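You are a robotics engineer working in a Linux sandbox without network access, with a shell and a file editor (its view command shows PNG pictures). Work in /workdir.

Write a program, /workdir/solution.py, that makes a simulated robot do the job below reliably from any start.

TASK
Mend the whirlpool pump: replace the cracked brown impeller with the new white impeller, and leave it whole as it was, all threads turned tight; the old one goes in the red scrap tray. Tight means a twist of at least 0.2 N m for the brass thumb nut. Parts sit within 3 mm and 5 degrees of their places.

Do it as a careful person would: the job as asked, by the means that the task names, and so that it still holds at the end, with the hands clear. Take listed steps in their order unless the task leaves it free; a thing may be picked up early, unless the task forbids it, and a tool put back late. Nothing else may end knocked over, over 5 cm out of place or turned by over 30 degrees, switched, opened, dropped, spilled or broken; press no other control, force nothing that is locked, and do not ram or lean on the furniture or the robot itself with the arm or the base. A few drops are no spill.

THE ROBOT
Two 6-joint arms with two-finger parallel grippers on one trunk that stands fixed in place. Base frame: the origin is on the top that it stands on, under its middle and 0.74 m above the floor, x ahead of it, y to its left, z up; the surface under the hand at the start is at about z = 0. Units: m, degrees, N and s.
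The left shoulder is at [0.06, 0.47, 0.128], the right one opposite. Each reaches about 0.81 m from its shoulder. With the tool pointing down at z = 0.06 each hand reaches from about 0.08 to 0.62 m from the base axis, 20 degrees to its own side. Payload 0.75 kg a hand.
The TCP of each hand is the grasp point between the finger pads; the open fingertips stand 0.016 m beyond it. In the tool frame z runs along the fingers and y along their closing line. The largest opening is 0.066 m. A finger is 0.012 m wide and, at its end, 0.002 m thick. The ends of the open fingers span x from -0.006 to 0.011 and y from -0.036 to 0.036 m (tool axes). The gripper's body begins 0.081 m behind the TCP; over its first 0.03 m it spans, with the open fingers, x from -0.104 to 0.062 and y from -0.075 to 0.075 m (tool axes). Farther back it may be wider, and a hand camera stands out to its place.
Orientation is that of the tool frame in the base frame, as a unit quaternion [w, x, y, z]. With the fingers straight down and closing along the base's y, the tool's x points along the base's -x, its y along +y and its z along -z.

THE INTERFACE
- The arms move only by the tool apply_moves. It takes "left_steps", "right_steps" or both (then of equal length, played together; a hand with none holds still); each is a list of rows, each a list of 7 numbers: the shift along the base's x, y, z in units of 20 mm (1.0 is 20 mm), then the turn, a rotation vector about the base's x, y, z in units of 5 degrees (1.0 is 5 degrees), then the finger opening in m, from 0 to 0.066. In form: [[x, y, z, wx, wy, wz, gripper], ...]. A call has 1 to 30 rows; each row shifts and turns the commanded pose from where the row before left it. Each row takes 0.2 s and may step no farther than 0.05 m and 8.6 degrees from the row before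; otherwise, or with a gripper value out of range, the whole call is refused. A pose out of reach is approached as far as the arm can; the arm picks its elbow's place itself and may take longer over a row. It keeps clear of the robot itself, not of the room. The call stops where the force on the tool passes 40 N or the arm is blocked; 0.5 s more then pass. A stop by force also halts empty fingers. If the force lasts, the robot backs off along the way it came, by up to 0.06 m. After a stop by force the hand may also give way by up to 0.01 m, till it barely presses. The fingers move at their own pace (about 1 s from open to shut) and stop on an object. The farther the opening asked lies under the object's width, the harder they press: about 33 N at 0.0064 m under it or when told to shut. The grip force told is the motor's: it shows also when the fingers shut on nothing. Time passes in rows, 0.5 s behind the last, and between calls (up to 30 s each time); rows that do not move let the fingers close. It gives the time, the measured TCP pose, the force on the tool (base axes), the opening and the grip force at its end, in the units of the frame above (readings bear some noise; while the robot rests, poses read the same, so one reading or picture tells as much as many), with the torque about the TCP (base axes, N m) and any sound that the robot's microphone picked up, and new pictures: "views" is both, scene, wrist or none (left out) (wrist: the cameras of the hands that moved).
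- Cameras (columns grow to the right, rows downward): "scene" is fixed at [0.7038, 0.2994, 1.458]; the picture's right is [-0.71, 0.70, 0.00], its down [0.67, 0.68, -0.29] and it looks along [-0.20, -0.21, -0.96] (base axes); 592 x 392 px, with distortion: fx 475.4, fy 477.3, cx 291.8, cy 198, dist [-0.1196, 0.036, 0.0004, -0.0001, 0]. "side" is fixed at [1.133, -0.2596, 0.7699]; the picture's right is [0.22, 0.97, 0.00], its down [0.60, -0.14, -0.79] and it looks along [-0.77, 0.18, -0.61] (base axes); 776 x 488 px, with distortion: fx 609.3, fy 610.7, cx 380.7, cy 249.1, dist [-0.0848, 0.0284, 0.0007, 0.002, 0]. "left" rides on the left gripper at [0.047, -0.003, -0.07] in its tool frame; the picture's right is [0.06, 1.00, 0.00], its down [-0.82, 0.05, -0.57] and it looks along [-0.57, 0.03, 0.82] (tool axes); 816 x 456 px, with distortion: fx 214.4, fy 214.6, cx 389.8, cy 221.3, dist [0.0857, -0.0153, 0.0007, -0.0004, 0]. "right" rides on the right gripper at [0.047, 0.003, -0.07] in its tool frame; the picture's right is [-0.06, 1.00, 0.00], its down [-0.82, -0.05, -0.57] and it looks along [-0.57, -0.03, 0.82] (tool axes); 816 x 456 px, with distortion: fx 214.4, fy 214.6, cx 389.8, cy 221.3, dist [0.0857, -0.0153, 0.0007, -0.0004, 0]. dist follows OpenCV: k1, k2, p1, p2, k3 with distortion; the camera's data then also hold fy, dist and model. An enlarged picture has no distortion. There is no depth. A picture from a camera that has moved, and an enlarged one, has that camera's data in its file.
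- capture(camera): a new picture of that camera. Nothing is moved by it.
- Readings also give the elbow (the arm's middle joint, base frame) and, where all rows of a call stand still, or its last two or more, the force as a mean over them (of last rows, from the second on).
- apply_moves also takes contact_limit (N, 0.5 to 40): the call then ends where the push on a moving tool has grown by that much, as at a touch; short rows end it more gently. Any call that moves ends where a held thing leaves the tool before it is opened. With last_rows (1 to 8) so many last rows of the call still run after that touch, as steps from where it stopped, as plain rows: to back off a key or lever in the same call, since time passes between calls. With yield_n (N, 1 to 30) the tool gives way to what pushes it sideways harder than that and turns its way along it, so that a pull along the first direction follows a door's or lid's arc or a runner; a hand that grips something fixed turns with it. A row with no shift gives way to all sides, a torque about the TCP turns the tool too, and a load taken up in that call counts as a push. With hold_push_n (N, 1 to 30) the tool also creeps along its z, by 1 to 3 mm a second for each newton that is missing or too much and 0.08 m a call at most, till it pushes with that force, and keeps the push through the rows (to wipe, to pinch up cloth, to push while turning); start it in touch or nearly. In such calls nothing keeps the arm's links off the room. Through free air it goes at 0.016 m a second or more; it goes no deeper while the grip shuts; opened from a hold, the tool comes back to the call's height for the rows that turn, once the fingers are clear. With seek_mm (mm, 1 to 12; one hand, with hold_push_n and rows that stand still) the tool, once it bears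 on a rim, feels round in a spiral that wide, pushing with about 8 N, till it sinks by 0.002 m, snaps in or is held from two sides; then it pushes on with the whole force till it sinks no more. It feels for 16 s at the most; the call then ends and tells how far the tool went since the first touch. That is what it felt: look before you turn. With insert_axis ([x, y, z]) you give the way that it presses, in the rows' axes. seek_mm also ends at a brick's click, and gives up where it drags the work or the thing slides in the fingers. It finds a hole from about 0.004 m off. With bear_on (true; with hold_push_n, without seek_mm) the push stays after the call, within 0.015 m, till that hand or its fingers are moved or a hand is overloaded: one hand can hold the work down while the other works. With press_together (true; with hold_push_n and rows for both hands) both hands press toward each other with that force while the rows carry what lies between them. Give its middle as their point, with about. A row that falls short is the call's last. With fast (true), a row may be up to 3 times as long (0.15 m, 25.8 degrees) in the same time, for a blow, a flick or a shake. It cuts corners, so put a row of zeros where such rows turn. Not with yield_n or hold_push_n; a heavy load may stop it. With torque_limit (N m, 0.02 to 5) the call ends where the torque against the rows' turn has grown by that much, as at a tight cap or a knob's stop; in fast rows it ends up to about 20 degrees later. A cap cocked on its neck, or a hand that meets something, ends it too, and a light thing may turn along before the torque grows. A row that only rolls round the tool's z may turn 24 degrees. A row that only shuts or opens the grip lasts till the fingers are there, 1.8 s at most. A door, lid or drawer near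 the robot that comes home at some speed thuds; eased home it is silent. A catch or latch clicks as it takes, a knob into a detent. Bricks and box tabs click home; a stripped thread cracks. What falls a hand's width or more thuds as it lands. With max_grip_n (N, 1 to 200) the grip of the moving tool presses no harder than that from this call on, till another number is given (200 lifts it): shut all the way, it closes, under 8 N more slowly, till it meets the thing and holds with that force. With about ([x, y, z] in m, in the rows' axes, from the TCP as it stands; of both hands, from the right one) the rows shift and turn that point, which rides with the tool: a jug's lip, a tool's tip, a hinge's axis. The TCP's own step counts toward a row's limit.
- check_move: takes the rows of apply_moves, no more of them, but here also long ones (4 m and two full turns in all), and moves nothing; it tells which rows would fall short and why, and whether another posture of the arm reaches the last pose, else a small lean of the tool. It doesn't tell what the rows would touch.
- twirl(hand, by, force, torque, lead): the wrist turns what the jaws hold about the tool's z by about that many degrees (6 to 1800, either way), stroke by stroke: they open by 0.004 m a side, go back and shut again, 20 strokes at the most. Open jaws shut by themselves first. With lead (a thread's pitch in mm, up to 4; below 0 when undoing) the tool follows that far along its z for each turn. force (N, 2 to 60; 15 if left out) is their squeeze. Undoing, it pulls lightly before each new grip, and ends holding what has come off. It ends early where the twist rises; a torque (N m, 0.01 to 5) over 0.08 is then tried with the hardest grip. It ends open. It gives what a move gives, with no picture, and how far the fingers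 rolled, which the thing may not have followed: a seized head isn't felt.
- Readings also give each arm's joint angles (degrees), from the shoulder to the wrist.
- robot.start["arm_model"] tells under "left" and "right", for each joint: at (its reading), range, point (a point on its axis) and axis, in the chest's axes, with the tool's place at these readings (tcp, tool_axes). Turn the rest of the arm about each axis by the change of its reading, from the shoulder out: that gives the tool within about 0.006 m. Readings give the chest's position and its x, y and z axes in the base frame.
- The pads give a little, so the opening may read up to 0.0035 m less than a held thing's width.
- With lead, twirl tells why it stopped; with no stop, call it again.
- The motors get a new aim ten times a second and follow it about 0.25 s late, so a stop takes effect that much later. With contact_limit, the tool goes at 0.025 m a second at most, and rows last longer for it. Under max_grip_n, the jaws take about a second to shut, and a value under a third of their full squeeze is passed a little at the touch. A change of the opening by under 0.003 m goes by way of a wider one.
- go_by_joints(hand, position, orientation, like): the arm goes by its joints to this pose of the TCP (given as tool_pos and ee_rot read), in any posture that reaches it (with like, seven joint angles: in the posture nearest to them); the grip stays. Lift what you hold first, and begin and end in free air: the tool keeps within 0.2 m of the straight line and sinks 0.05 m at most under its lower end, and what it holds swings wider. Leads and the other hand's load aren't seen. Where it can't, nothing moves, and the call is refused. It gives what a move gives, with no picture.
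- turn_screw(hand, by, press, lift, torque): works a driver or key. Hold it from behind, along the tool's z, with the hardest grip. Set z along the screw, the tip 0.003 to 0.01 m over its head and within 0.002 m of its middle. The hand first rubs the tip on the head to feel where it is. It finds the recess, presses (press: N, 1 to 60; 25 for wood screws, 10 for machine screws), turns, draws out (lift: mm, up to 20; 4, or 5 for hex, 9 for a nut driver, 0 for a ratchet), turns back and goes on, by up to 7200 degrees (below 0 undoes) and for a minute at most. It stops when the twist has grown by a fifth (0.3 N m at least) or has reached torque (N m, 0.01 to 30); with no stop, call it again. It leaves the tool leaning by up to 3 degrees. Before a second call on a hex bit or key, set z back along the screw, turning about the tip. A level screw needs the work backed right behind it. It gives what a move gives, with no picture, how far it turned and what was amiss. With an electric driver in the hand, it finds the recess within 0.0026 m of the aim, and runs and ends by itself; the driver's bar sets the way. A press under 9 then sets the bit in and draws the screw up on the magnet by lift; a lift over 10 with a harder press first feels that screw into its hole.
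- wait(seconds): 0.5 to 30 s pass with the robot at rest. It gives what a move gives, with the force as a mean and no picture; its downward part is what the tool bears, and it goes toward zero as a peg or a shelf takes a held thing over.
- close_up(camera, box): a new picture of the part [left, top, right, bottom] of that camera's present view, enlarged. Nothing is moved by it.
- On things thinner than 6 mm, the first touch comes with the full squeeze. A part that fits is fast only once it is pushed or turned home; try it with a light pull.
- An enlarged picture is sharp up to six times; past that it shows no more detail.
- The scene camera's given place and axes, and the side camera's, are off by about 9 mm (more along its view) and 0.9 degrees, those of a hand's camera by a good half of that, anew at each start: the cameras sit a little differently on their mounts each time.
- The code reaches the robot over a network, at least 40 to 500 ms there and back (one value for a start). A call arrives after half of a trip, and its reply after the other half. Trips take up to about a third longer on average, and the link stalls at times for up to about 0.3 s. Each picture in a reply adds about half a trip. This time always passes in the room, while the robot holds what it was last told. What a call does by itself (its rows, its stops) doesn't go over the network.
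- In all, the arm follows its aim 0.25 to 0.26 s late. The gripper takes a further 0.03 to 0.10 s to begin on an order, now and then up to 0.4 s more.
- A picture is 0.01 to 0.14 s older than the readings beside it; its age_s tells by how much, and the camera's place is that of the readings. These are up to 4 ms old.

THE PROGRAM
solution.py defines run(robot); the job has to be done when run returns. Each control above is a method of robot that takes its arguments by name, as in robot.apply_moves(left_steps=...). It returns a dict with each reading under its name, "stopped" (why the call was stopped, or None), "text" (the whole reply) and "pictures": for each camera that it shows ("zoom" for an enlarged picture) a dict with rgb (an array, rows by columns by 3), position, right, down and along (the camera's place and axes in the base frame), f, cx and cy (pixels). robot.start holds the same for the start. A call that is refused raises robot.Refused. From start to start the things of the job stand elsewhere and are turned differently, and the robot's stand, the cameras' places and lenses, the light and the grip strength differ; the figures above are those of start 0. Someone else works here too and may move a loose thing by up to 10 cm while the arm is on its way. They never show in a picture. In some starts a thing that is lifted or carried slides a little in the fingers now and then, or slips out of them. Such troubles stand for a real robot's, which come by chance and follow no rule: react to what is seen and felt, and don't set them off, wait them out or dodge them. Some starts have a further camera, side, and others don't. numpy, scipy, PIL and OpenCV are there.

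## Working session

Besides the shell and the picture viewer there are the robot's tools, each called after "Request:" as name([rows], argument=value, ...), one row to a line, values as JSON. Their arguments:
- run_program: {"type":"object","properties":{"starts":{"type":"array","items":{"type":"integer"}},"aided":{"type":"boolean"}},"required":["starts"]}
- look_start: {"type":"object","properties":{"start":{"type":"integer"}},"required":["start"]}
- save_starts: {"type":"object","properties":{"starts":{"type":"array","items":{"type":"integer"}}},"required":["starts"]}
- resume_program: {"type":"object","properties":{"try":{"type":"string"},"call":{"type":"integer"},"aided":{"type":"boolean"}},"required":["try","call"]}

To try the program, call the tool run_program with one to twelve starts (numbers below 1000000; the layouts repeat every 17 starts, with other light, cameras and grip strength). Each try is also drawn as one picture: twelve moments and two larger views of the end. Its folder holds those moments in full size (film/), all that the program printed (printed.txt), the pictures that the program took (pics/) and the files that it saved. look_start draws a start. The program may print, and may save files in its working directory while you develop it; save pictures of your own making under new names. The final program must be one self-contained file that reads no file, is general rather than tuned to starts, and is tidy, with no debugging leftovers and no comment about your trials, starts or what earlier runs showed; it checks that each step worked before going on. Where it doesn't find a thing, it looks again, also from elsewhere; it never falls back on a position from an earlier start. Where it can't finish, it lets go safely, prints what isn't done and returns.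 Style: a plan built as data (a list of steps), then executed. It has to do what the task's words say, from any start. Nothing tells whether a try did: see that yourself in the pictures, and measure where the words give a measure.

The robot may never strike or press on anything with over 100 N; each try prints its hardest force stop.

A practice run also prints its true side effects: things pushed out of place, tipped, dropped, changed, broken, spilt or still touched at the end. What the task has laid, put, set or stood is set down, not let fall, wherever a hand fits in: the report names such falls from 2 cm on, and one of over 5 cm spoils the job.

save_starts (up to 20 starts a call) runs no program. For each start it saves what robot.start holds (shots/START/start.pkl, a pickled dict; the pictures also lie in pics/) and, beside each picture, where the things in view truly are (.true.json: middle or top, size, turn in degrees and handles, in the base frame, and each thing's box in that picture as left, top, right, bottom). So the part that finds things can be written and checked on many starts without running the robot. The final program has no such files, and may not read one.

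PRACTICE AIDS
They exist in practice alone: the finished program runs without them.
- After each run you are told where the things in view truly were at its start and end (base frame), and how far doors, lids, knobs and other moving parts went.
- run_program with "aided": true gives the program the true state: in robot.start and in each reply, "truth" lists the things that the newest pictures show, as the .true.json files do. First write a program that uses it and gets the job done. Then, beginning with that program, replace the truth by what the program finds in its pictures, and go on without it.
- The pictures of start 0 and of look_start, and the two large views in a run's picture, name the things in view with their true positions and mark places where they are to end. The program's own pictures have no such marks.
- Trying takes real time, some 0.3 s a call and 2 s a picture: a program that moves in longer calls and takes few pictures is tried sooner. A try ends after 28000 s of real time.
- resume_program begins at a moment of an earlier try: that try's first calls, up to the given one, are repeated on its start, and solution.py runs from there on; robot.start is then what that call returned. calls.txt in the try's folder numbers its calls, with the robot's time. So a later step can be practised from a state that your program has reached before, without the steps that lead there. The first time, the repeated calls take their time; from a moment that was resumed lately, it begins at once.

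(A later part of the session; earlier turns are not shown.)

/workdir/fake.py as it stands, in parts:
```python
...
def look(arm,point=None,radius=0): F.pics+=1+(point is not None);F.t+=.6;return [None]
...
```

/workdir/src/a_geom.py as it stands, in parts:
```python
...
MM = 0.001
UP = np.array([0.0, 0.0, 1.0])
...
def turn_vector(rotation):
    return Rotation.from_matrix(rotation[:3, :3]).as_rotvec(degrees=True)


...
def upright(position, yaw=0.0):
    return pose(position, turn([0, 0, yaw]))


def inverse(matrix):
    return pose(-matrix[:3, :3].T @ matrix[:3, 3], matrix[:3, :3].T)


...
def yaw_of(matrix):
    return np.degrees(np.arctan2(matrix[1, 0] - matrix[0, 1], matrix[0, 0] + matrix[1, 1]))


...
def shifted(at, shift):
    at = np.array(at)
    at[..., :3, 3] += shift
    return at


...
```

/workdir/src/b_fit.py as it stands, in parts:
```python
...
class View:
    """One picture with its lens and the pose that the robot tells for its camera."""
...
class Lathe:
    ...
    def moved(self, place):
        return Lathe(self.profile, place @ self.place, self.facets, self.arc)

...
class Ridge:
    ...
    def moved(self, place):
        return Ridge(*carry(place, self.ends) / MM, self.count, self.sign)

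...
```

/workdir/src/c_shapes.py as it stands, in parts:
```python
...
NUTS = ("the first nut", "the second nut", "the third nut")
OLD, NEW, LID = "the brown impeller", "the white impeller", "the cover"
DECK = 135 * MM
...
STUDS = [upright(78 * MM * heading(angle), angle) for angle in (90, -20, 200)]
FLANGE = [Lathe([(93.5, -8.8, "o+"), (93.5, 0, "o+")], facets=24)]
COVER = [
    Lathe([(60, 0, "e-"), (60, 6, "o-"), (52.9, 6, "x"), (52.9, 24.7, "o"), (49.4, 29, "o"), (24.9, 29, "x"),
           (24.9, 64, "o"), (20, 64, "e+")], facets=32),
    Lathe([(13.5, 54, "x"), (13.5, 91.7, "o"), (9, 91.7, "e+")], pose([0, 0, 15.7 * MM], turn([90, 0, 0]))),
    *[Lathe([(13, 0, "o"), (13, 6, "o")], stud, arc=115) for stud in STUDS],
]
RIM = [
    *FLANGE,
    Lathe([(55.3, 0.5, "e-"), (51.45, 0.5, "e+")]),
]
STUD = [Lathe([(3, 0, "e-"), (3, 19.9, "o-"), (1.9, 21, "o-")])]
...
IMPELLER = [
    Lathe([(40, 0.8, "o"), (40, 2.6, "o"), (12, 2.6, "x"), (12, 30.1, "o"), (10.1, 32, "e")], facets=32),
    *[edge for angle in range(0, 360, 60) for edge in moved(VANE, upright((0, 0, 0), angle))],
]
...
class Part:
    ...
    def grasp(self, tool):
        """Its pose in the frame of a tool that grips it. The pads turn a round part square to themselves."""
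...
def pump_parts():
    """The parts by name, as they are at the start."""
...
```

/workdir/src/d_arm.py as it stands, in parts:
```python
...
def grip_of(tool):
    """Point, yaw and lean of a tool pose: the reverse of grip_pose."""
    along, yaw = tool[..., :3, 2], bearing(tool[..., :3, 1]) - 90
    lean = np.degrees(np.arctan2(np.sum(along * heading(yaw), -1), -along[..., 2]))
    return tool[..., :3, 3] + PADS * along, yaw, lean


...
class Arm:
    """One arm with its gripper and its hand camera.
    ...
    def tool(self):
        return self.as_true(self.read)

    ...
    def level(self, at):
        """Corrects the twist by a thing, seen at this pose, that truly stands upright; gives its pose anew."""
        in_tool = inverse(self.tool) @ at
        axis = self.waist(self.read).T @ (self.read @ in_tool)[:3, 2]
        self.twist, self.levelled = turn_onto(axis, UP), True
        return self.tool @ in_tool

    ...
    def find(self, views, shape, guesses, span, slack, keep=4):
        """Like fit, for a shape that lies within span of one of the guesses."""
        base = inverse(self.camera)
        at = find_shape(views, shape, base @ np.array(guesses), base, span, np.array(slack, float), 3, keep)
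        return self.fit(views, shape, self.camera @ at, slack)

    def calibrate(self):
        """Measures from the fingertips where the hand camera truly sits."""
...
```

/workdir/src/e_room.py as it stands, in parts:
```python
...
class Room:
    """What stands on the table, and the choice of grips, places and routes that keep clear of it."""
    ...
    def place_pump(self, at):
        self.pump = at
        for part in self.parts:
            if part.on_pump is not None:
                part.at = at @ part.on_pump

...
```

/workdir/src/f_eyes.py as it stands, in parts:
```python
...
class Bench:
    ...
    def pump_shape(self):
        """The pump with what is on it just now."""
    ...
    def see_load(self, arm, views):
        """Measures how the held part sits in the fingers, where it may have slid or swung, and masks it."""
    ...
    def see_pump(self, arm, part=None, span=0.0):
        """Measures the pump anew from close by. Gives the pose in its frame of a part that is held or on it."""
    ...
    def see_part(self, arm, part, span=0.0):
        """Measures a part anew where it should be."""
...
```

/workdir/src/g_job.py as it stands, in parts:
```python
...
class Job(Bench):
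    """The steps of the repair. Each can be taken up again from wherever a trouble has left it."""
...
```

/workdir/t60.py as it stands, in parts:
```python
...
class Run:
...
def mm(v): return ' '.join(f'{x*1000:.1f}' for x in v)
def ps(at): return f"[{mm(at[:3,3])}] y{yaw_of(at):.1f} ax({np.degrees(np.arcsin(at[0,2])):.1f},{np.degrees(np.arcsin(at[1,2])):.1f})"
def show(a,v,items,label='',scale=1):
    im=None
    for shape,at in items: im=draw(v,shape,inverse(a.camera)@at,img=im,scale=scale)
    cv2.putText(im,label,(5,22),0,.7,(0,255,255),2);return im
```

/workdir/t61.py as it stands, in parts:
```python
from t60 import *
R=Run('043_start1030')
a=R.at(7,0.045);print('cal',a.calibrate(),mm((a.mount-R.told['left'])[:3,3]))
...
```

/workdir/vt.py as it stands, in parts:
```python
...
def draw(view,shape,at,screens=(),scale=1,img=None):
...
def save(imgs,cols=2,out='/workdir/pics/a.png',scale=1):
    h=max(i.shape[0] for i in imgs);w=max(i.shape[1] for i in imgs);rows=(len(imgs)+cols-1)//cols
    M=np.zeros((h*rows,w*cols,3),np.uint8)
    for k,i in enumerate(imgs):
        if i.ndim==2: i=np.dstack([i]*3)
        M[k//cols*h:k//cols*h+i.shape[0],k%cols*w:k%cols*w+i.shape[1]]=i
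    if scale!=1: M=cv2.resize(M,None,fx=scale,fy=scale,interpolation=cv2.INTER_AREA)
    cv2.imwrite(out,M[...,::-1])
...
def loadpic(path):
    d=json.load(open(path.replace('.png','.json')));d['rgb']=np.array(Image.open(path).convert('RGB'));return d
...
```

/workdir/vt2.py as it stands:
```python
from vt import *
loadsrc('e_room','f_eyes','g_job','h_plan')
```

View /workdir/pics/a.png

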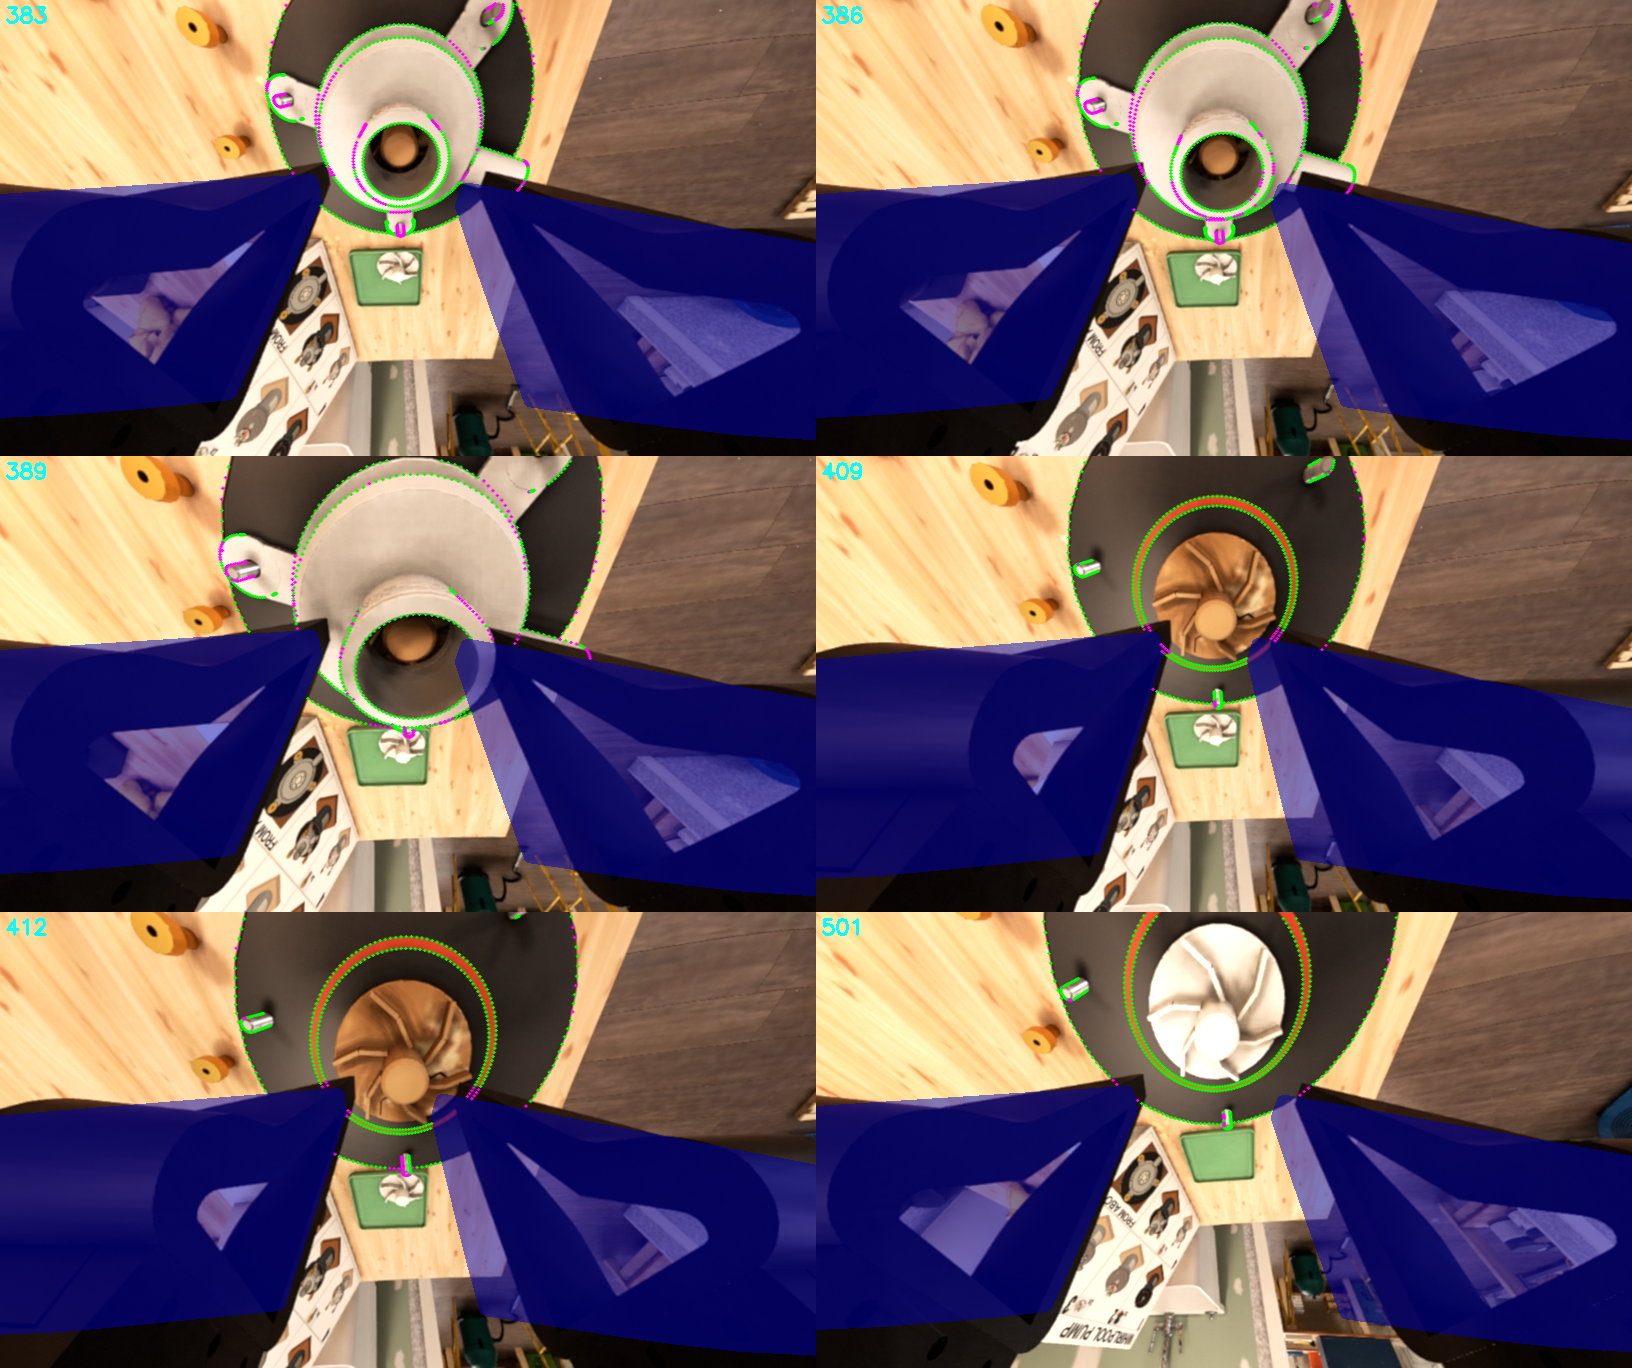

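```bash
cd /workdir && export OMP_NUM_THREADS=1 && cat > t62.py <<'E'
from t60 import *
R=Run('043_start1030')
a=R.at(12,0.045);print('cal',a.calibrate(),mm((a.mount-R.told['left'])[:3,3]))
def shape(closed,imp=None):
    s=list(FLANGE if closed else RIM)+(list(COVER) if closed else [])
    if imp is not None: s+=moved(IMPELLER,imp)
    return s+[b for st in STUDS for b in moved(STUD,st)]
job=Job.__new__(Job);job.robot=R;job.parts=pump_parts();job.arms=list(R.arms.values());job.room=Room(job.arms,list(job.parts.values()));job.arm=a
for k in NUTS+(OLD,LID): job.parts[k].on_pump=None
job.room.pump=upright([.337,.067,DECK],112);job.pump_measured=True
a=R.at(501,.066);job.see_pump(a,span=.03);print('pump',ps(job.room.pump),turn_vector(a.twist))
cov=job.parts[LID]
a=R.at(504,.066);v=a.look()
at,sh=a.find(v,COVER,[upright([*(a.tool[:2,3]),z*MM],y) for y in range(0,360,6) for z in(-4,4)],.04,(8,8,8,6,6,6),8);cov.at=at;print(504,sh,ps(at))
ims=[show(a,v[0],[(COVER,at)],'504')]
for n in(507,510):
    a=R.at(n,.066);job.see_part(a,cov);print(n,ps(cov.at));ims.append(show(a,a.lens,[(COVER,cov.at)],str(n)))
a=R.at(513,.049);a.load=cov;a.grasp=cov.grasp(shifted(a.tool,UP*(cov.middle-grip_of(a.tool)[0])[2]));print('g',ps(a.grasp));v=a.look();job.see_load(a,v);print(513,ps(a.grasp))
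_f=Arm.fit
def f(a,v,s,g,sl):
    r=_f(a,v,s,g,sl);print('    fit',len(s),f'{r[1]:.2f}',ps(r[0]));return r
Arm.fit=f
for n in sorted(R.file):
    if 516<=n<=662:
        a=R.at(n,.049);seen=job.see_pump(a,cov);print(n,'seen',ps(seen),'tool',mm(a.read[:3,3]))
        if n in(516,521,524): 
            v=View(loadpic(R.file[n]));im=draw(v,COVER,inverse(a.camera)@cov.at);im=draw(a.lens,FLANGE,inverse(a.camera)@job.room.pump,img=im);ims.append(im)
save(ims)
E
python3 t62.py
```

```text
cal 0.9287748140468419 -7.4 -6.6 -1.0
pump [334.9 67.7 135.8] y111.8 ax(0.0,0.0) [ 3.704 -0.435  0.   ]
504 0.735155859523983 [-180.7 240.1 -2.5] y29.7 ax(-0.6,0.1)
507 [-180.2 239.8 -2.8] y30.0 ax(-0.9,0.3)
510 [-179.2 238.8 -2.3] y30.6 ax(-1.2,0.6)
g [2.0 3.6 51.1] y-173.6 ax(-8.7,-1.5)
513 [9.2 0.6 47.4] y179.0 ax(-9.9,-1.0)
    fit 5 0.70 [332.9 72.3 183.7] y106.0 ax(0.5,-0.6)
    fit 1 0.54 [333.7 66.9 136.0] y111.8 ax(0.0,0.0)
516 seen [5.3 -1.3 47.7] y-5.8 ax(-0.8,-0.2) tool 333.9 71.2 232.0
    fit 5 0.73 [333.8 67.9 162.2] y106.1 ax(0.0,-0.2)
    fit 1 0.77 [334.8 67.5 136.3] y111.8 ax(0.0,-0.0)
521 seen [0.7 0.8 25.9] y-5.7 ax(-0.2,0.1) tool 334.4 67.2 210.6
    fit 5 0.71 [335.1 68.2 163.1] y106.2 ax(-0.2,0.1)
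    fit 1 0.79 [334.5 67.4 136.0] y111.8 ax(0.0,0.0)
524 seen [0.5 -0.8 27.1] y-5.6 ax(0.2,0.2) tool 335.4 67.7 211.5
    fit 5 0.70 [335.3 67.3 157.6] y106.2 ax(-0.1,-0.2)
    fit 1 0.74 [334.9 67.4 136.2] y111.8 ax(0.0,0.0)
530 seen [-0.3 -0.4 21.5] y-5.6 ax(-0.1,0.2) tool 335.7 66.7 206.0
    fit 5 0.70 [333.2 68.7 161.3] y108.2 ax(0.1,0.3)
    fit 1 0.77 [335.0 67.2 135.8] y111.8 ax(0.0,0.0)
536 seen [2.0 1.1 25.5] y-3.7 ax(0.2,-0.1) tool 333.8 68.4 209.6
    fit 5 0.70 [335.0 68.9 161.5] y108.1 ax(-0.0,-0.3)
    fit 1 0.72 [334.9 67.2 135.8] y111.8 ax(0.0,0.0)
540 seen [1.5 -0.7 25.7] y-3.7 ax(-0.3,0.1) tool 335.6 68.1 209.9
    fit 5 0.70 [334.5 67.2 162.2] y108.1 ax(0.1,0.1)
    fit 1 0.80 [335.1 67.4 135.9] y111.8 ax(0.0,0.0)
542 seen [-0.0 0.6 26.3] y-3.7 ax(0.0,-0.2) tool 335.2 66.8 210.5
    fit 5 0.71 [334.4 67.3 157.7] y108.0 ax(0.2,-0.1)
    fit 1 0.77 [335.1 67.6 136.2] y111.8 ax(0.0,0.0)
545 seen [0.0 0.7 21.5] y-3.8 ax(-0.1,-0.1) tool 335.0 66.8 206.0
    fit 5 0.71 [335.0 68.4 163.2] y104.5 ax(0.3,-0.2)
    fit 1 0.78 [334.8 67.4 136.2] y111.8 ax(0.0,0.0)
549 seen [0.9 -0.5 27.0] y-7.3 ax(-0.3,-0.2) tool 335.7 67.8 211.5
    fit 5 0.73 [335.7 67.1 157.9] y104.6 ax(0.2,-0.0)
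    fit 1 0.75 [335.1 67.3 136.2] y111.8 ax(0.0,0.0)
553 seen [-0.4 -0.5 21.7] y-7.2 ax(-0.1,-0.2) tool 336.4 66.6 206.3
    fit 5 0.71 [335.1 66.6 164.0] y106.2 ax(-0.0,0.1)
    fit 1 0.80 [335.1 67.5 136.2] y111.8 ax(0.0,0.0)
556 seen [-0.7 0.3 27.8] y-5.6 ax(0.1,-0.0) tool 335.6 66.3 212.3
    fit 5 0.69 [335.9 65.1 157.6] y106.3 ax(-0.1,-0.2)
    fit 1 0.78 [335.1 67.5 136.3] y111.8 ax(0.0,0.0)
562 seen [-2.6 0.1 21.3] y-5.5 ax(-0.2,0.2) tool 336.3 64.6 206.0
    fit 5 0.69 [335.1 70.1 163.2] y106.2 ax(-0.1,0.0)
    fit 1 0.79 [335.1 67.4 136.3] y111.8 ax(0.0,0.0)
565 seen [2.5 -0.9 26.9] y-5.6 ax(0.1,0.1) tool 335.4 69.8 211.5
    fit 5 0.70 [333.2 69.2 163.1] y106.4 ax(0.2,0.2)
    fit 1 0.79 [335.0 67.3 136.2] y111.8 ax(0.0,0.0)
567 seen [2.4 1.0 26.9] y-5.4 ax(0.1,-0.3) tool 333.9 69.0 211.5
    fit 5 0.70 [334.2 67.8 157.8] y106.4 ax(0.2,-0.1)
    fit 1 0.74 [335.2 67.5 136.3] y111.8 ax(0.0,0.0)
572 seen [0.6 0.9 21.5] y-5.4 ax(-0.1,-0.1) tool 334.7 67.5 206.1
    fit 5 0.72 [337.1 69.1 165.2] y106.2 ax(0.0,0.0)
    fit 1 0.72 [335.2 67.5 136.3] y111.8 ax(0.0,0.0)
576 seen [0.8 -2.4 28.9] y-5.6 ax(0.0,0.0) tool 337.6 68.9 213.6
    fit 5 0.72 [337.3 69.0 157.9] y106.3 ax(-0.0,-0.2)
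    fit 1 0.72 [335.4 67.7 136.4] y111.8 ax(0.0,0.0)
581 seen [0.5 -2.3 21.4] y-5.5 ax(-0.1,0.1) tool 337.7 68.8 206.2
    fit 5 0.73 [333.1 68.1 163.2] y106.3 ax(0.2,-0.0)
    fit 1 0.78 [335.2 67.7 136.2] y111.8 ax(0.0,0.0)
586 seen [1.1 1.8 27.1] y-5.5 ax(-0.1,-0.2) tool 333.8 67.9 211.6
    fit 5 0.73 [333.4 67.0 157.9] y106.4 ax(0.1,-0.1)
    fit 1 0.74 [335.1 67.6 136.4] y111.8 ax(0.0,0.0)
590 seen [0.0 1.9 21.5] y-5.4 ax(-0.1,-0.1) tool 333.9 66.8 206.3
    fit 5 0.74 [335.0 67.7 161.9] y110.0 ax(0.0,0.1)
    fit 1 0.79 [335.1 67.7 136.2] y111.8 ax(0.0,0.0)
594 seen [-0.0 0.1 25.6] y-1.8 ax(0.1,-0.0) tool 335.4 67.6 210.3
    fit 5 0.74 [334.5 66.8 157.1] y110.6 ax(0.1,0.3)
    fit 1 0.79 [335.2 67.7 136.2] y111.8 ax(0.0,0.0)
599 seen [-0.5 1.0 20.8] y-1.2 ax(0.2,-0.2) tool 335.0 67.0 205.4
    fit 5 0.73 [334.9 67.0 165.3] y102.8 ax(0.3,0.1)
    fit 1 0.80 [335.0 67.4 136.4] y111.8 ax(0.0,0.0)
602 seen [-0.3 0.2 28.9] y-9.0 ax(0.0,-0.3) tool 335.6 66.9 213.7
    fit 5 0.73 [335.2 67.6 165.4] y102.6 ax(0.1,0.2)
    fit 1 0.80 [335.2 67.3 136.6] y111.8 ax(0.0,0.0)
604 seen [0.3 -0.1 28.8] y-9.2 ax(0.1,-0.1) tool 335.7 67.6 213.8
    fit 5 0.74 [335.5 67.2 158.1] y102.6 ax(0.1,-0.1)
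    fit 1 0.79 [335.5 67.3 136.5] y111.8 ax(0.0,0.0)
609 seen [-0.1 -0.0 21.6] y-9.2 ax(-0.1,-0.0) tool 336.0 67.1 206.4
    fit 5 0.73 [334.9 66.2 163.1] y108.1 ax(0.3,-0.1)
    fit 1 0.79 [335.1 67.3 136.0] y111.8 ax(0.0,0.0)
612 seen [-0.9 0.6 27.1] y-3.7 ax(-0.2,-0.2) tool 335.6 66.0 211.5
    fit 5 0.71 [335.2 66.0 157.6] y108.2 ax(0.2,-0.2)
    fit 1 0.72 [335.2 67.7 136.2] y111.8 ax(0.0,0.0)
617 seen [-1.6 0.6 21.4] y-3.6 ax(-0.2,-0.1) tool 335.8 65.9 206.0
    fit 5 0.73 [334.5 70.3 164.6] y104.5 ax(-0.0,0.3)
    fit 1 0.79 [335.3 67.5 136.4] y111.8 ax(0.0,0.0)
620 seen [2.9 -0.2 28.2] y-7.2 ax(0.3,-0.0) tool 334.8 70.5 212.9
    fit 5 0.74 [334.4 69.9 158.0] y104.5 ax(0.1,-0.1)
    fit 1 0.76 [335.5 67.5 136.4] y111.8 ax(0.0,0.0)
624 seen [2.7 0.1 21.6] y-7.3 ax(-0.1,-0.0) tool 334.9 69.9 206.3
    fit 5 0.72 [335.9 65.6 163.9] y104.6 ax(0.2,-0.1)
    fit 1 0.82 [335.2 67.5 136.5] y111.8 ax(0.0,0.0)
629 seen [-2.1 0.1 27.4] y-7.2 ax(-0.1,-0.1) tool 336.4 65.6 212.3
    fit 5 0.73 [335.7 66.1 157.8] y104.7 ax(0.1,-0.2)
    fit 1 0.80 [335.4 67.7 136.4] y111.8 ax(0.0,0.0)
634 seen [-1.6 0.4 21.4] y-7.1 ax(-0.2,-0.0) tool 336.1 66.1 206.2
    fit 5 0.73 [333.8 70.7 164.4] y107.7 ax(0.1,0.1)
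    fit 1 0.84 [335.2 67.8 136.6] y111.8 ax(0.1,0.0)
639 seen [3.2 0.2 27.8] y-4.0 ax(0.1,-0.1) tool 334.2 70.9 212.8
    fit 5 0.73 [334.0 70.5 157.9] y108.0 ax(0.2,-0.2)
    fit 1 0.74 [335.2 68.0 136.5] y111.8 ax(0.1,0.0)
644 seen [2.8 0.1 21.4] y-3.8 ax(-0.2,-0.1) tool 334.5 70.6 206.3
    fit 5 0.74 [337.1 65.4 165.1] y106.3 ax(0.2,0.1)
    fit 1 0.81 [335.2 67.8 136.5] y111.8 ax(0.1,0.0)
650 seen [-2.9 -0.9 28.6] y-5.5 ax(0.0,-0.2) tool 337.6 65.7 213.5
    fit 5 0.73 [337.1 63.9 158.0] y106.4 ax(0.2,-0.1)
    fit 1 0.79 [335.3 67.8 136.5] y111.8 ax(0.1,0.0)
655 seen [-4.3 -0.2 21.5] y-5.4 ax(-0.2,-0.1) tool 337.6 64.1 206.4
    fit 5 0.73 [333.7 70.9 163.3] y106.2 ax(0.0,0.0)
    fit 1 0.81 [335.0 67.7 136.5] y111.8 ax(0.1,0.0)
658 seen [3.5 0.1 26.8] y-5.6 ax(0.0,0.0) tool 334.0 71.2 211.7
    fit 5 0.75 [334.3 70.4 157.9] y106.2 ax(0.1,-0.2)
    fit 1 0.81 [335.3 68.0 136.5] y111.8 ax(0.1,0.0)
662 seen [2.6 0.0 21.4] y-5.6 ax(-0.2,0.1) tool 334.6 70.6 206.2
```

View /workdir/pics/a.png

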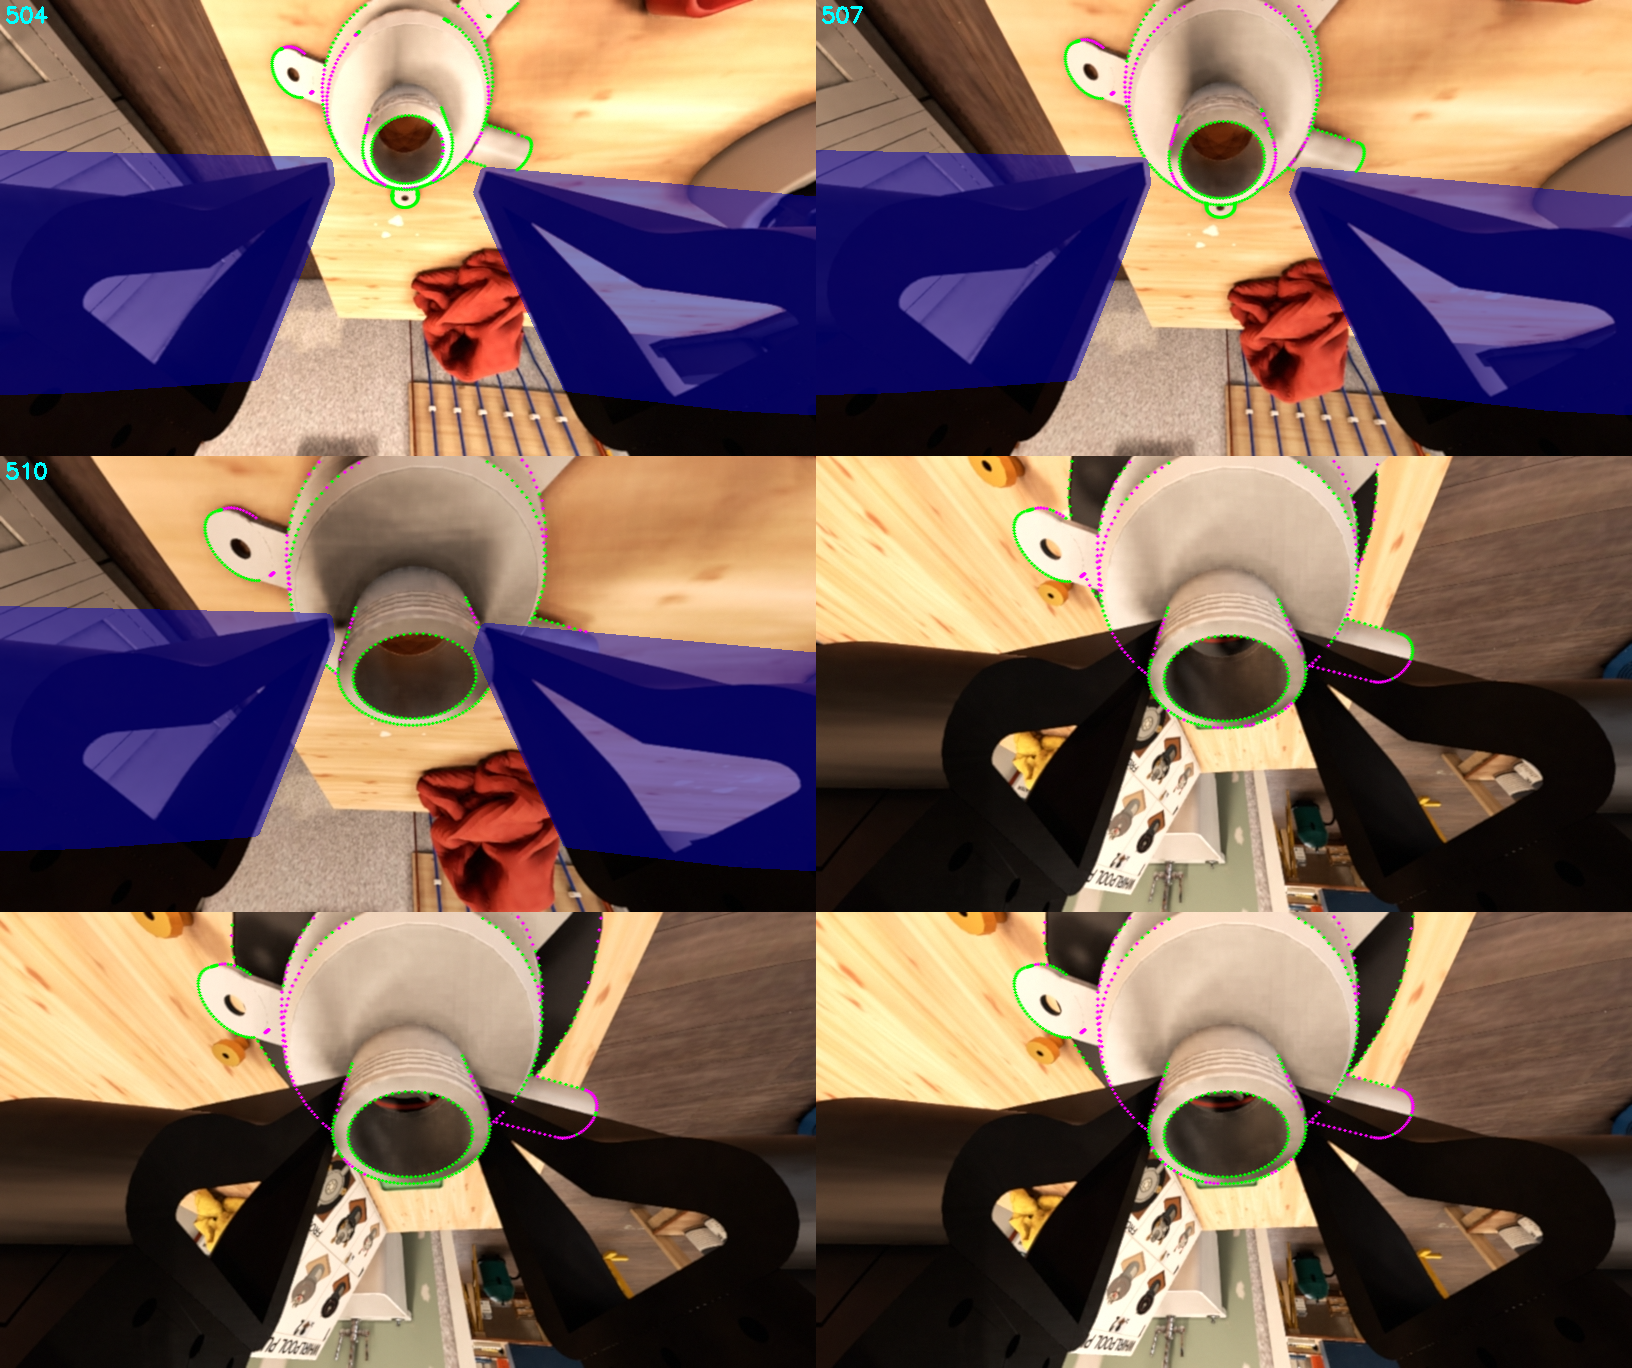

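```bash
cd /workdir && export OMP_NUM_THREADS=1 && cat > t63.py <<'E'
from t60 import *
R=Run('043_start1030')
a=R.at(12,0.045);a.calibrate();a=R.at(445,.045);a.calibrate()
job=Job.__new__(Job);job.robot=R;job.parts=pump_parts();job.arms=list(R.arms.values());job.room=Room(job.arms,list(job.parts.values()));job.arm=a
for k in NUTS+(OLD,LID): job.parts[k].on_pump=None
job.room.pump=upright([.337,.067,DECK],112);job.pump_measured=True
a=R.at(409,.044);job.see_pump(a,span=.03);print('pump',ps(job.room.pump),turn_vector(a.twist))
imp=job.parts[NEW];ims=[]
a=R.at(455,.044);v=a.look();at,sh=a.find(v,IMPELLER,[upright([*(a.tool[:2,3]),z*MM],y) for y in range(0,60,10) for z in(-8,4,12)],.06,(8,8,8,6,6,6),8);imp.at=a.level(at);print(sh,ps(at),turn_vector(a.twist))
for n in(458,461,464): a=R.at(n,.044);job.see_part(a,imp)
a.load=imp;a.grasp=imp.grasp(a.tool);a=R.at(467,.023);job.see_load(a,a.look())
for n in (469,471,476,478,493):
    a=R.at(n,.023);seen=job.see_pump(a,imp,.03 if n==471 else 0) if n>469 else job.see_load(a,a.look());print(n,'pump',ps(job.room.pump),ps(seen) if n>469 else '',turn_vector(a.twist))
    if n in(471,478,493): ims.append(show(a,a.lens,[(job.pump_shape(),job.room.pump)],str(n)))
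imp.on_pump=upright([0,0,.004],yaw_of(seen));a.load=None
a=R.at(496,.044);seen=job.see_pump(a,imp);print(496,ps(job.room.pump),ps(seen));ims.append(show(a,a.lens,[(job.pump_shape(),job.room.pump)],'496'))
p=job.room.pump
a=R.at(501,.066);job.see_pump(a,span=.03);print(501,ps(job.room.pump));ims.append(show(a,a.lens,[(job.pump_shape(),job.room.pump)],'501'))
for d in range(-12,13,2):
    job.room.pump=upright(p[:3,3],112+d);a=R.at(501,.066);job.see_pump(a,span=.03);print(d,ps(job.room.pump))
save(ims)
E
python3 t63.py
```

```text
pump [335.2 67.8 135.8] y111.5 ax(0.0,0.0) [ 3.964 -0.588  0.   ]
0.7749393203132957 [524.2 -205.4 2.6] y36.9 ax(1.2,-0.5) [-1.042 -0.746  0.   ]
469 pump [335.2 67.8 135.8] y111.5 ax(0.0,0.0)  [-1.042 -0.746  0.   ]
471 pump [339.1 61.6 136.1] y111.2 ax(0.0,0.0) [-0.6 1.1 31.1] y-4.7 ax(-0.3,-1.3) [-1.712 -1.523  0.   ]
476 pump [339.1 61.7 135.5] y111.2 ax(0.0,0.0) [-0.9 -0.3 35.9] y-5.1 ax(-0.2,0.4) [-1.72  -1.506  0.   ]
478 pump [339.2 61.3 135.8] y111.2 ax(0.0,0.0) [0.2 0.0 32.8] y-5.0 ax(-0.2,0.1) [-1.682 -1.489  0.   ]
493 pump [339.1 61.3 135.8] y111.2 ax(0.0,0.0) [-0.4 0.2 5.2] y-5.5 ax(1.8,-1.8) [-1.824 -1.323  0.   ]
496 [339.5 61.7 136.6] y111.2 ax(0.0,0.0) [-0.3 0.3 4.9] y-5.2 ax(-0.3,0.3)
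501 [334.8 68.0 136.2] y111.8 ax(0.0,0.0)
-12 [334.9 68.0 136.2] y111.8 ax(0.0,0.0)
-10 [334.8 68.0 136.2] y111.8 ax(0.0,0.0)
-8 [334.8 68.0 136.2] y111.8 ax(0.0,0.0)
-6 [334.8 68.0 136.2] y111.8 ax(0.0,0.0)
-4 [334.8 68.0 136.2] y111.8 ax(0.0,0.0)
-2 [334.8 68.0 136.2] y111.8 ax(0.0,0.0)
0 [334.8 68.0 136.2] y111.8 ax(0.0,0.0)
2 [334.8 68.0 136.2] y111.8 ax(0.0,0.0)
4 [334.8 68.0 136.2] y111.8 ax(0.0,0.0)
6 [334.8 68.0 136.2] y111.8 ax(0.0,0.0)
8 [334.8 68.0 136.2] y111.8 ax(0.0,0.0)
10 [334.8 68.0 136.2] y111.8 ax(0.0,0.0)
12 [334.8 68.0 136.2] y111.9 ax(0.0,0.0)
```

View /workdir/pics/a.png

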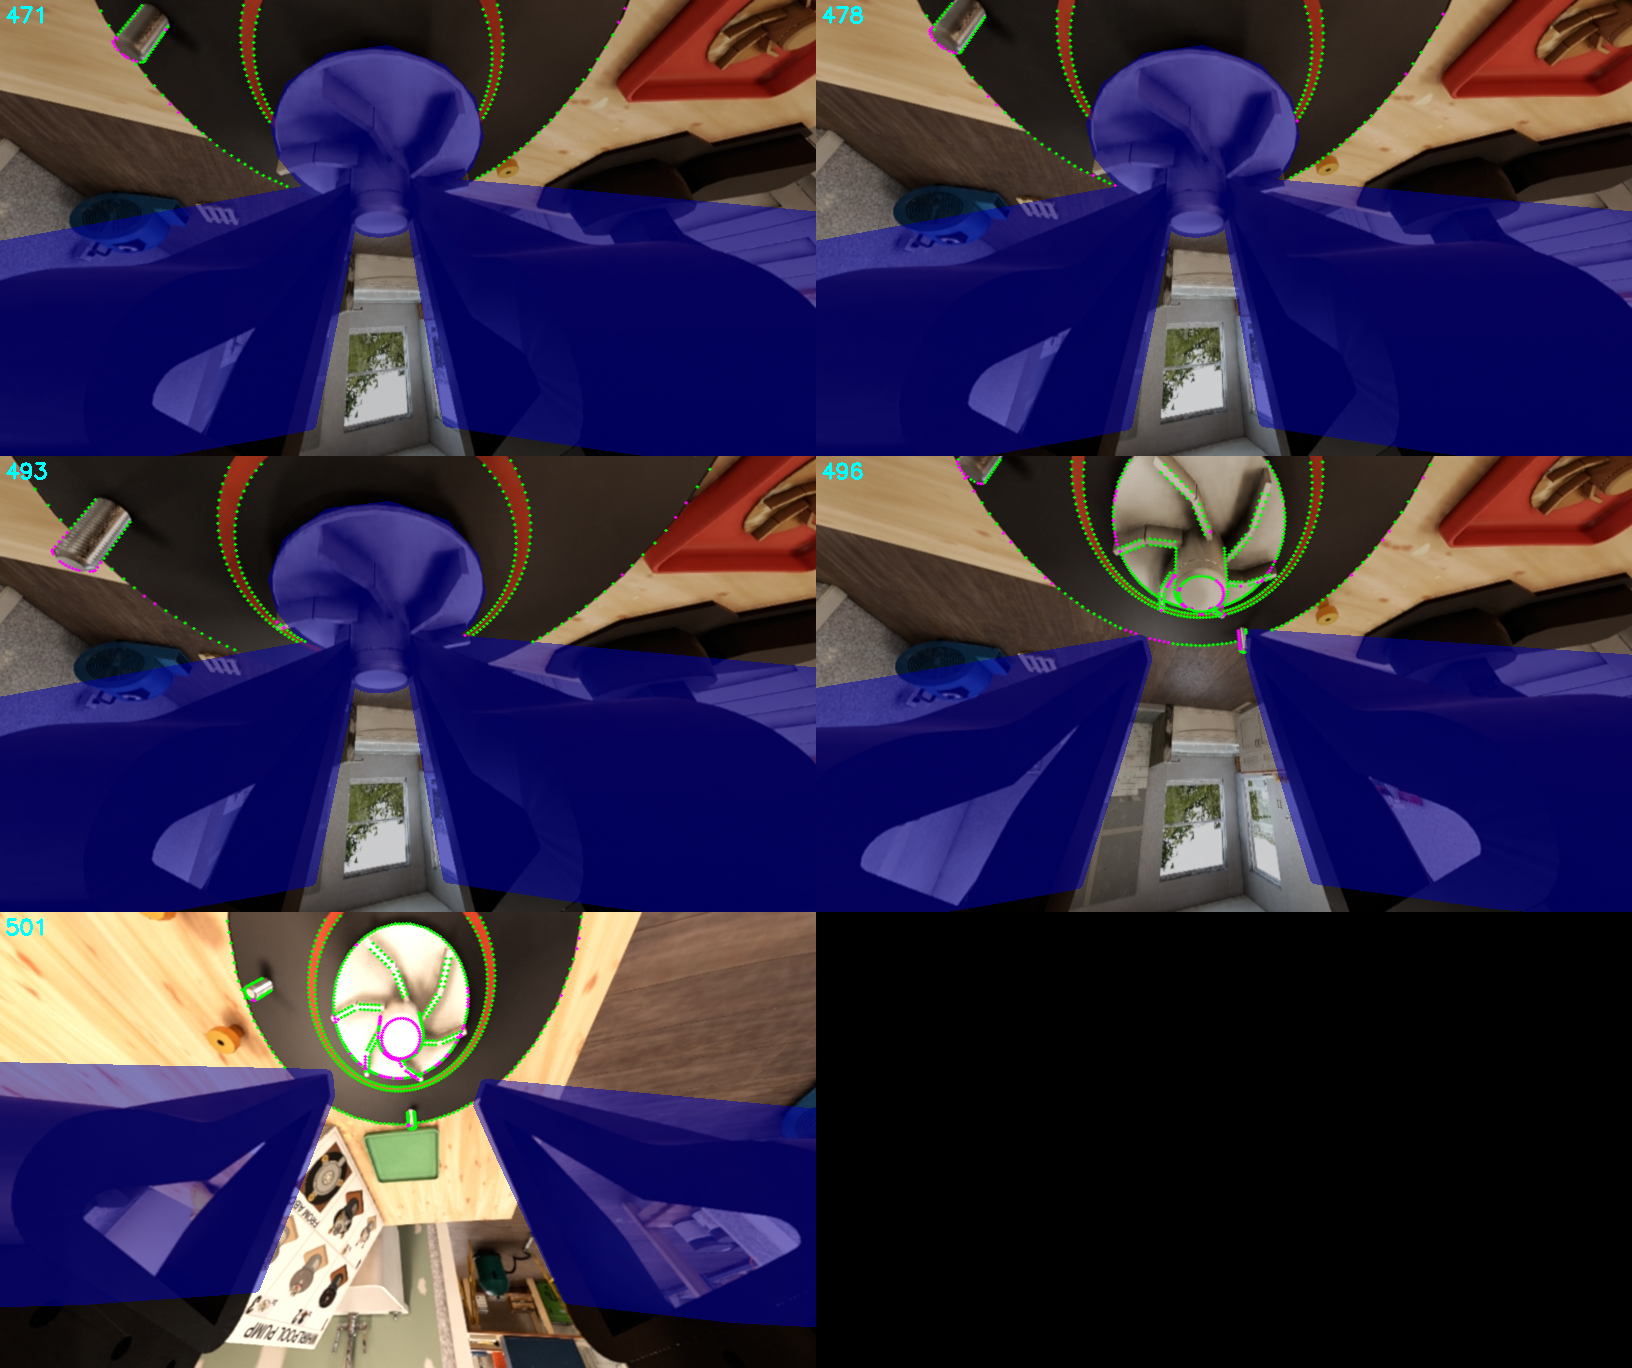

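```bash
cd /workdir && export OMP_NUM_THREADS=1 && cat > t64.py <<'E'
from t60 import *
R=Run('043_start1030')
a=R.at(12,0.045);a.calibrate();a=R.at(445,.045);a.calibrate()
job=Job.__new__(Job);job.robot=R;job.parts=pump_parts();job.arms=list(R.arms.values());job.room=Room(job.arms,list(job.parts.values()));job.arm=a
for k in NUTS+(LID,): job.parts[k].on_pump=None
job.room.pump=upright([.337,.067,DECK],112);job.pump_measured=True;old=job.parts[OLD];job.room.place_pump(job.room.pump)
a=R.at(409,.044);s=job.see_pump(a,old,span=.03);print('pump',ps(job.room.pump),ps(s))
for n in(412,415): a=R.at(n,.044);job.see_part(a,old);print(n,'pump',ps(job.room.pump),'old',ps(old.at))
a.load=old;old.on_pump=None;a.grasp=old.grasp(a.tool);a=R.at(420,.023);s=job.see_pump(a,old);print(420,'pump',ps(job.room.pump),ps(s));a.load=None
imp=job.parts[NEW];ims=[];p=job.room.pump
a=R.at(455,.044);v=a.look();at,sh=a.find(v,IMPELLER,[upright([*(a.tool[:2,3]),z*MM],y) for y in range(0,60,10) for z in(-8,4,12)],.06,(8,8,8,6,6,6),8);imp.at=a.level(at)
for n in(458,461,464): a=R.at(n,.044);job.see_part(a,imp)
a.load=imp;a.grasp=imp.grasp(a.tool);a=R.at(467,.023);job.see_load(a,a.look());a=R.at(469,.023);job.see_load(a,a.look())
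for d in np.arange(-6,7,1.):
    job.room.pump=upright(p[:3,3],111.5+d);a=R.at(471,.023);job.see_pump(a,imp,.03);print(d,ps(job.room.pump))
a.load=None;imp.on_pump=upright([0,0,.004],0)
job.room.pump=upright(p[:3,3],106);a=R.at(501,.066);job.see_pump(a,span=.03);print('501 with vanes at 0',ps(job.room.pump))
E
python3 t64.py; grep -n "def place_p" -A14 src/e_room.py; grep -n "def seats" -A10 src/e_room.py
```

```text
pump [334.9 68.1 136.2] y111.4 ax(0.0,0.0) [0.2 0.1 4.9] y-0.2 ax(0.0,0.4)
412 pump [334.4 68.1 136.7] y111.4 ax(0.0,0.0) old [334.4 68.1 140.7] y111.4 ax(0.0,0.0)
415 pump [334.2 68.2 136.2] y111.4 ax(0.0,0.0) old [334.2 68.2 140.2] y111.4 ax(0.0,0.0)
420 pump [334.9 68.0 136.1] y111.8 ax(0.0,0.0) [0.7 0.4 18.8] y-0.4 ax(0.2,0.3)
-6.0 [339.1 61.6 136.1] y111.2 ax(0.0,0.0)
-5.0 [339.1 61.6 136.1] y111.2 ax(0.0,0.0)
-4.0 [339.1 61.6 136.1] y111.2 ax(0.0,0.0)
-3.0 [339.1 61.6 136.1] y111.2 ax(0.0,0.0)
-2.0 [339.1 61.6 136.1] y111.2 ax(0.0,0.0)
-1.0 [339.1 61.6 136.1] y111.2 ax(0.0,0.0)
0.0 [339.1 61.6 136.1] y111.2 ax(0.0,0.0)
1.0 [339.1 61.6 136.1] y111.2 ax(0.0,0.0)
2.0 [339.1 61.6 136.1] y111.2 ax(0.0,0.0)
3.0 [339.1 61.6 136.1] y111.2 ax(0.0,0.0)
4.0 [339.1 61.6 136.1] y111.2 ax(0.0,0.0)
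5.0 [339.1 61.6 136.1] y111.2 ax(0.0,0.0)
6.0 [339.1 61.6 136.1] y111.2 ax(0.0,0.0)
501 with vanes at 0 [334.9 68.0 136.2] y106.3 ax(0.0,0.0)
30:    def place_pump(self, at):
31-        self.pump = at
32-        for part in self.parts:
33-            if part.on_pump is not None:
34-                part.at = at @ part.on_pump
35-
36:    def place_part(self, part, at):
37-        """Notes where a part was seen. One on the pump tells where that is, and a nut how high it is screwed."""
38-        if part.on_pump is None:
39-            part.at = at
40-            return
41-        shift = carry(at, UP * part.pinch) - part.middle
42-        if part.shape is NUT:
43-            height = np.clip(part.on_pump[2, 3] + shift[2], NUT_TIGHT, NUT_LOOSE + MM)
44-            shift[2] -= height - part.on_pump[2, 3]
45-            part.on_pump = shifted(part.seat, UP * (height - NUT_TIGHT))
46-        self.place_pump(shifted(self.pump, shift))
47-
48-    def map_table(self, view, camera):
49-        """Notes for points all over the table how much bare wood lies round each."""
50-        points = grid(np.array([0.15, 0, 0]), 0.75, 0.01)
142:    def seats(self, part):
143-        """The poses in which a part sits in its place on the pump, and what speaks against each."""
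144-        goals = [self.pump @ part.seat @ upright((0, 0, 0), yaw) for yaw in range(0, 360, part.period or 15)]
145-        return np.array(goals), np.zeros(len(goals))
146-
147-    def in_tray(self):
148-        """The poses in which an impeller lies about in the middle of the red tray, and what speaks against each."""
149-        spots = grid(UP * 4 * MM, 0.012, 0.012).reshape(-1, 3)
150-        goals = [self.tray @ upright(spot, yaw) for spot in spots for yaw in range(0, 360, 20)]
151-        return np.array(goals), np.repeat(150 * lengths(spots[:, :2]), 18)
152-
```

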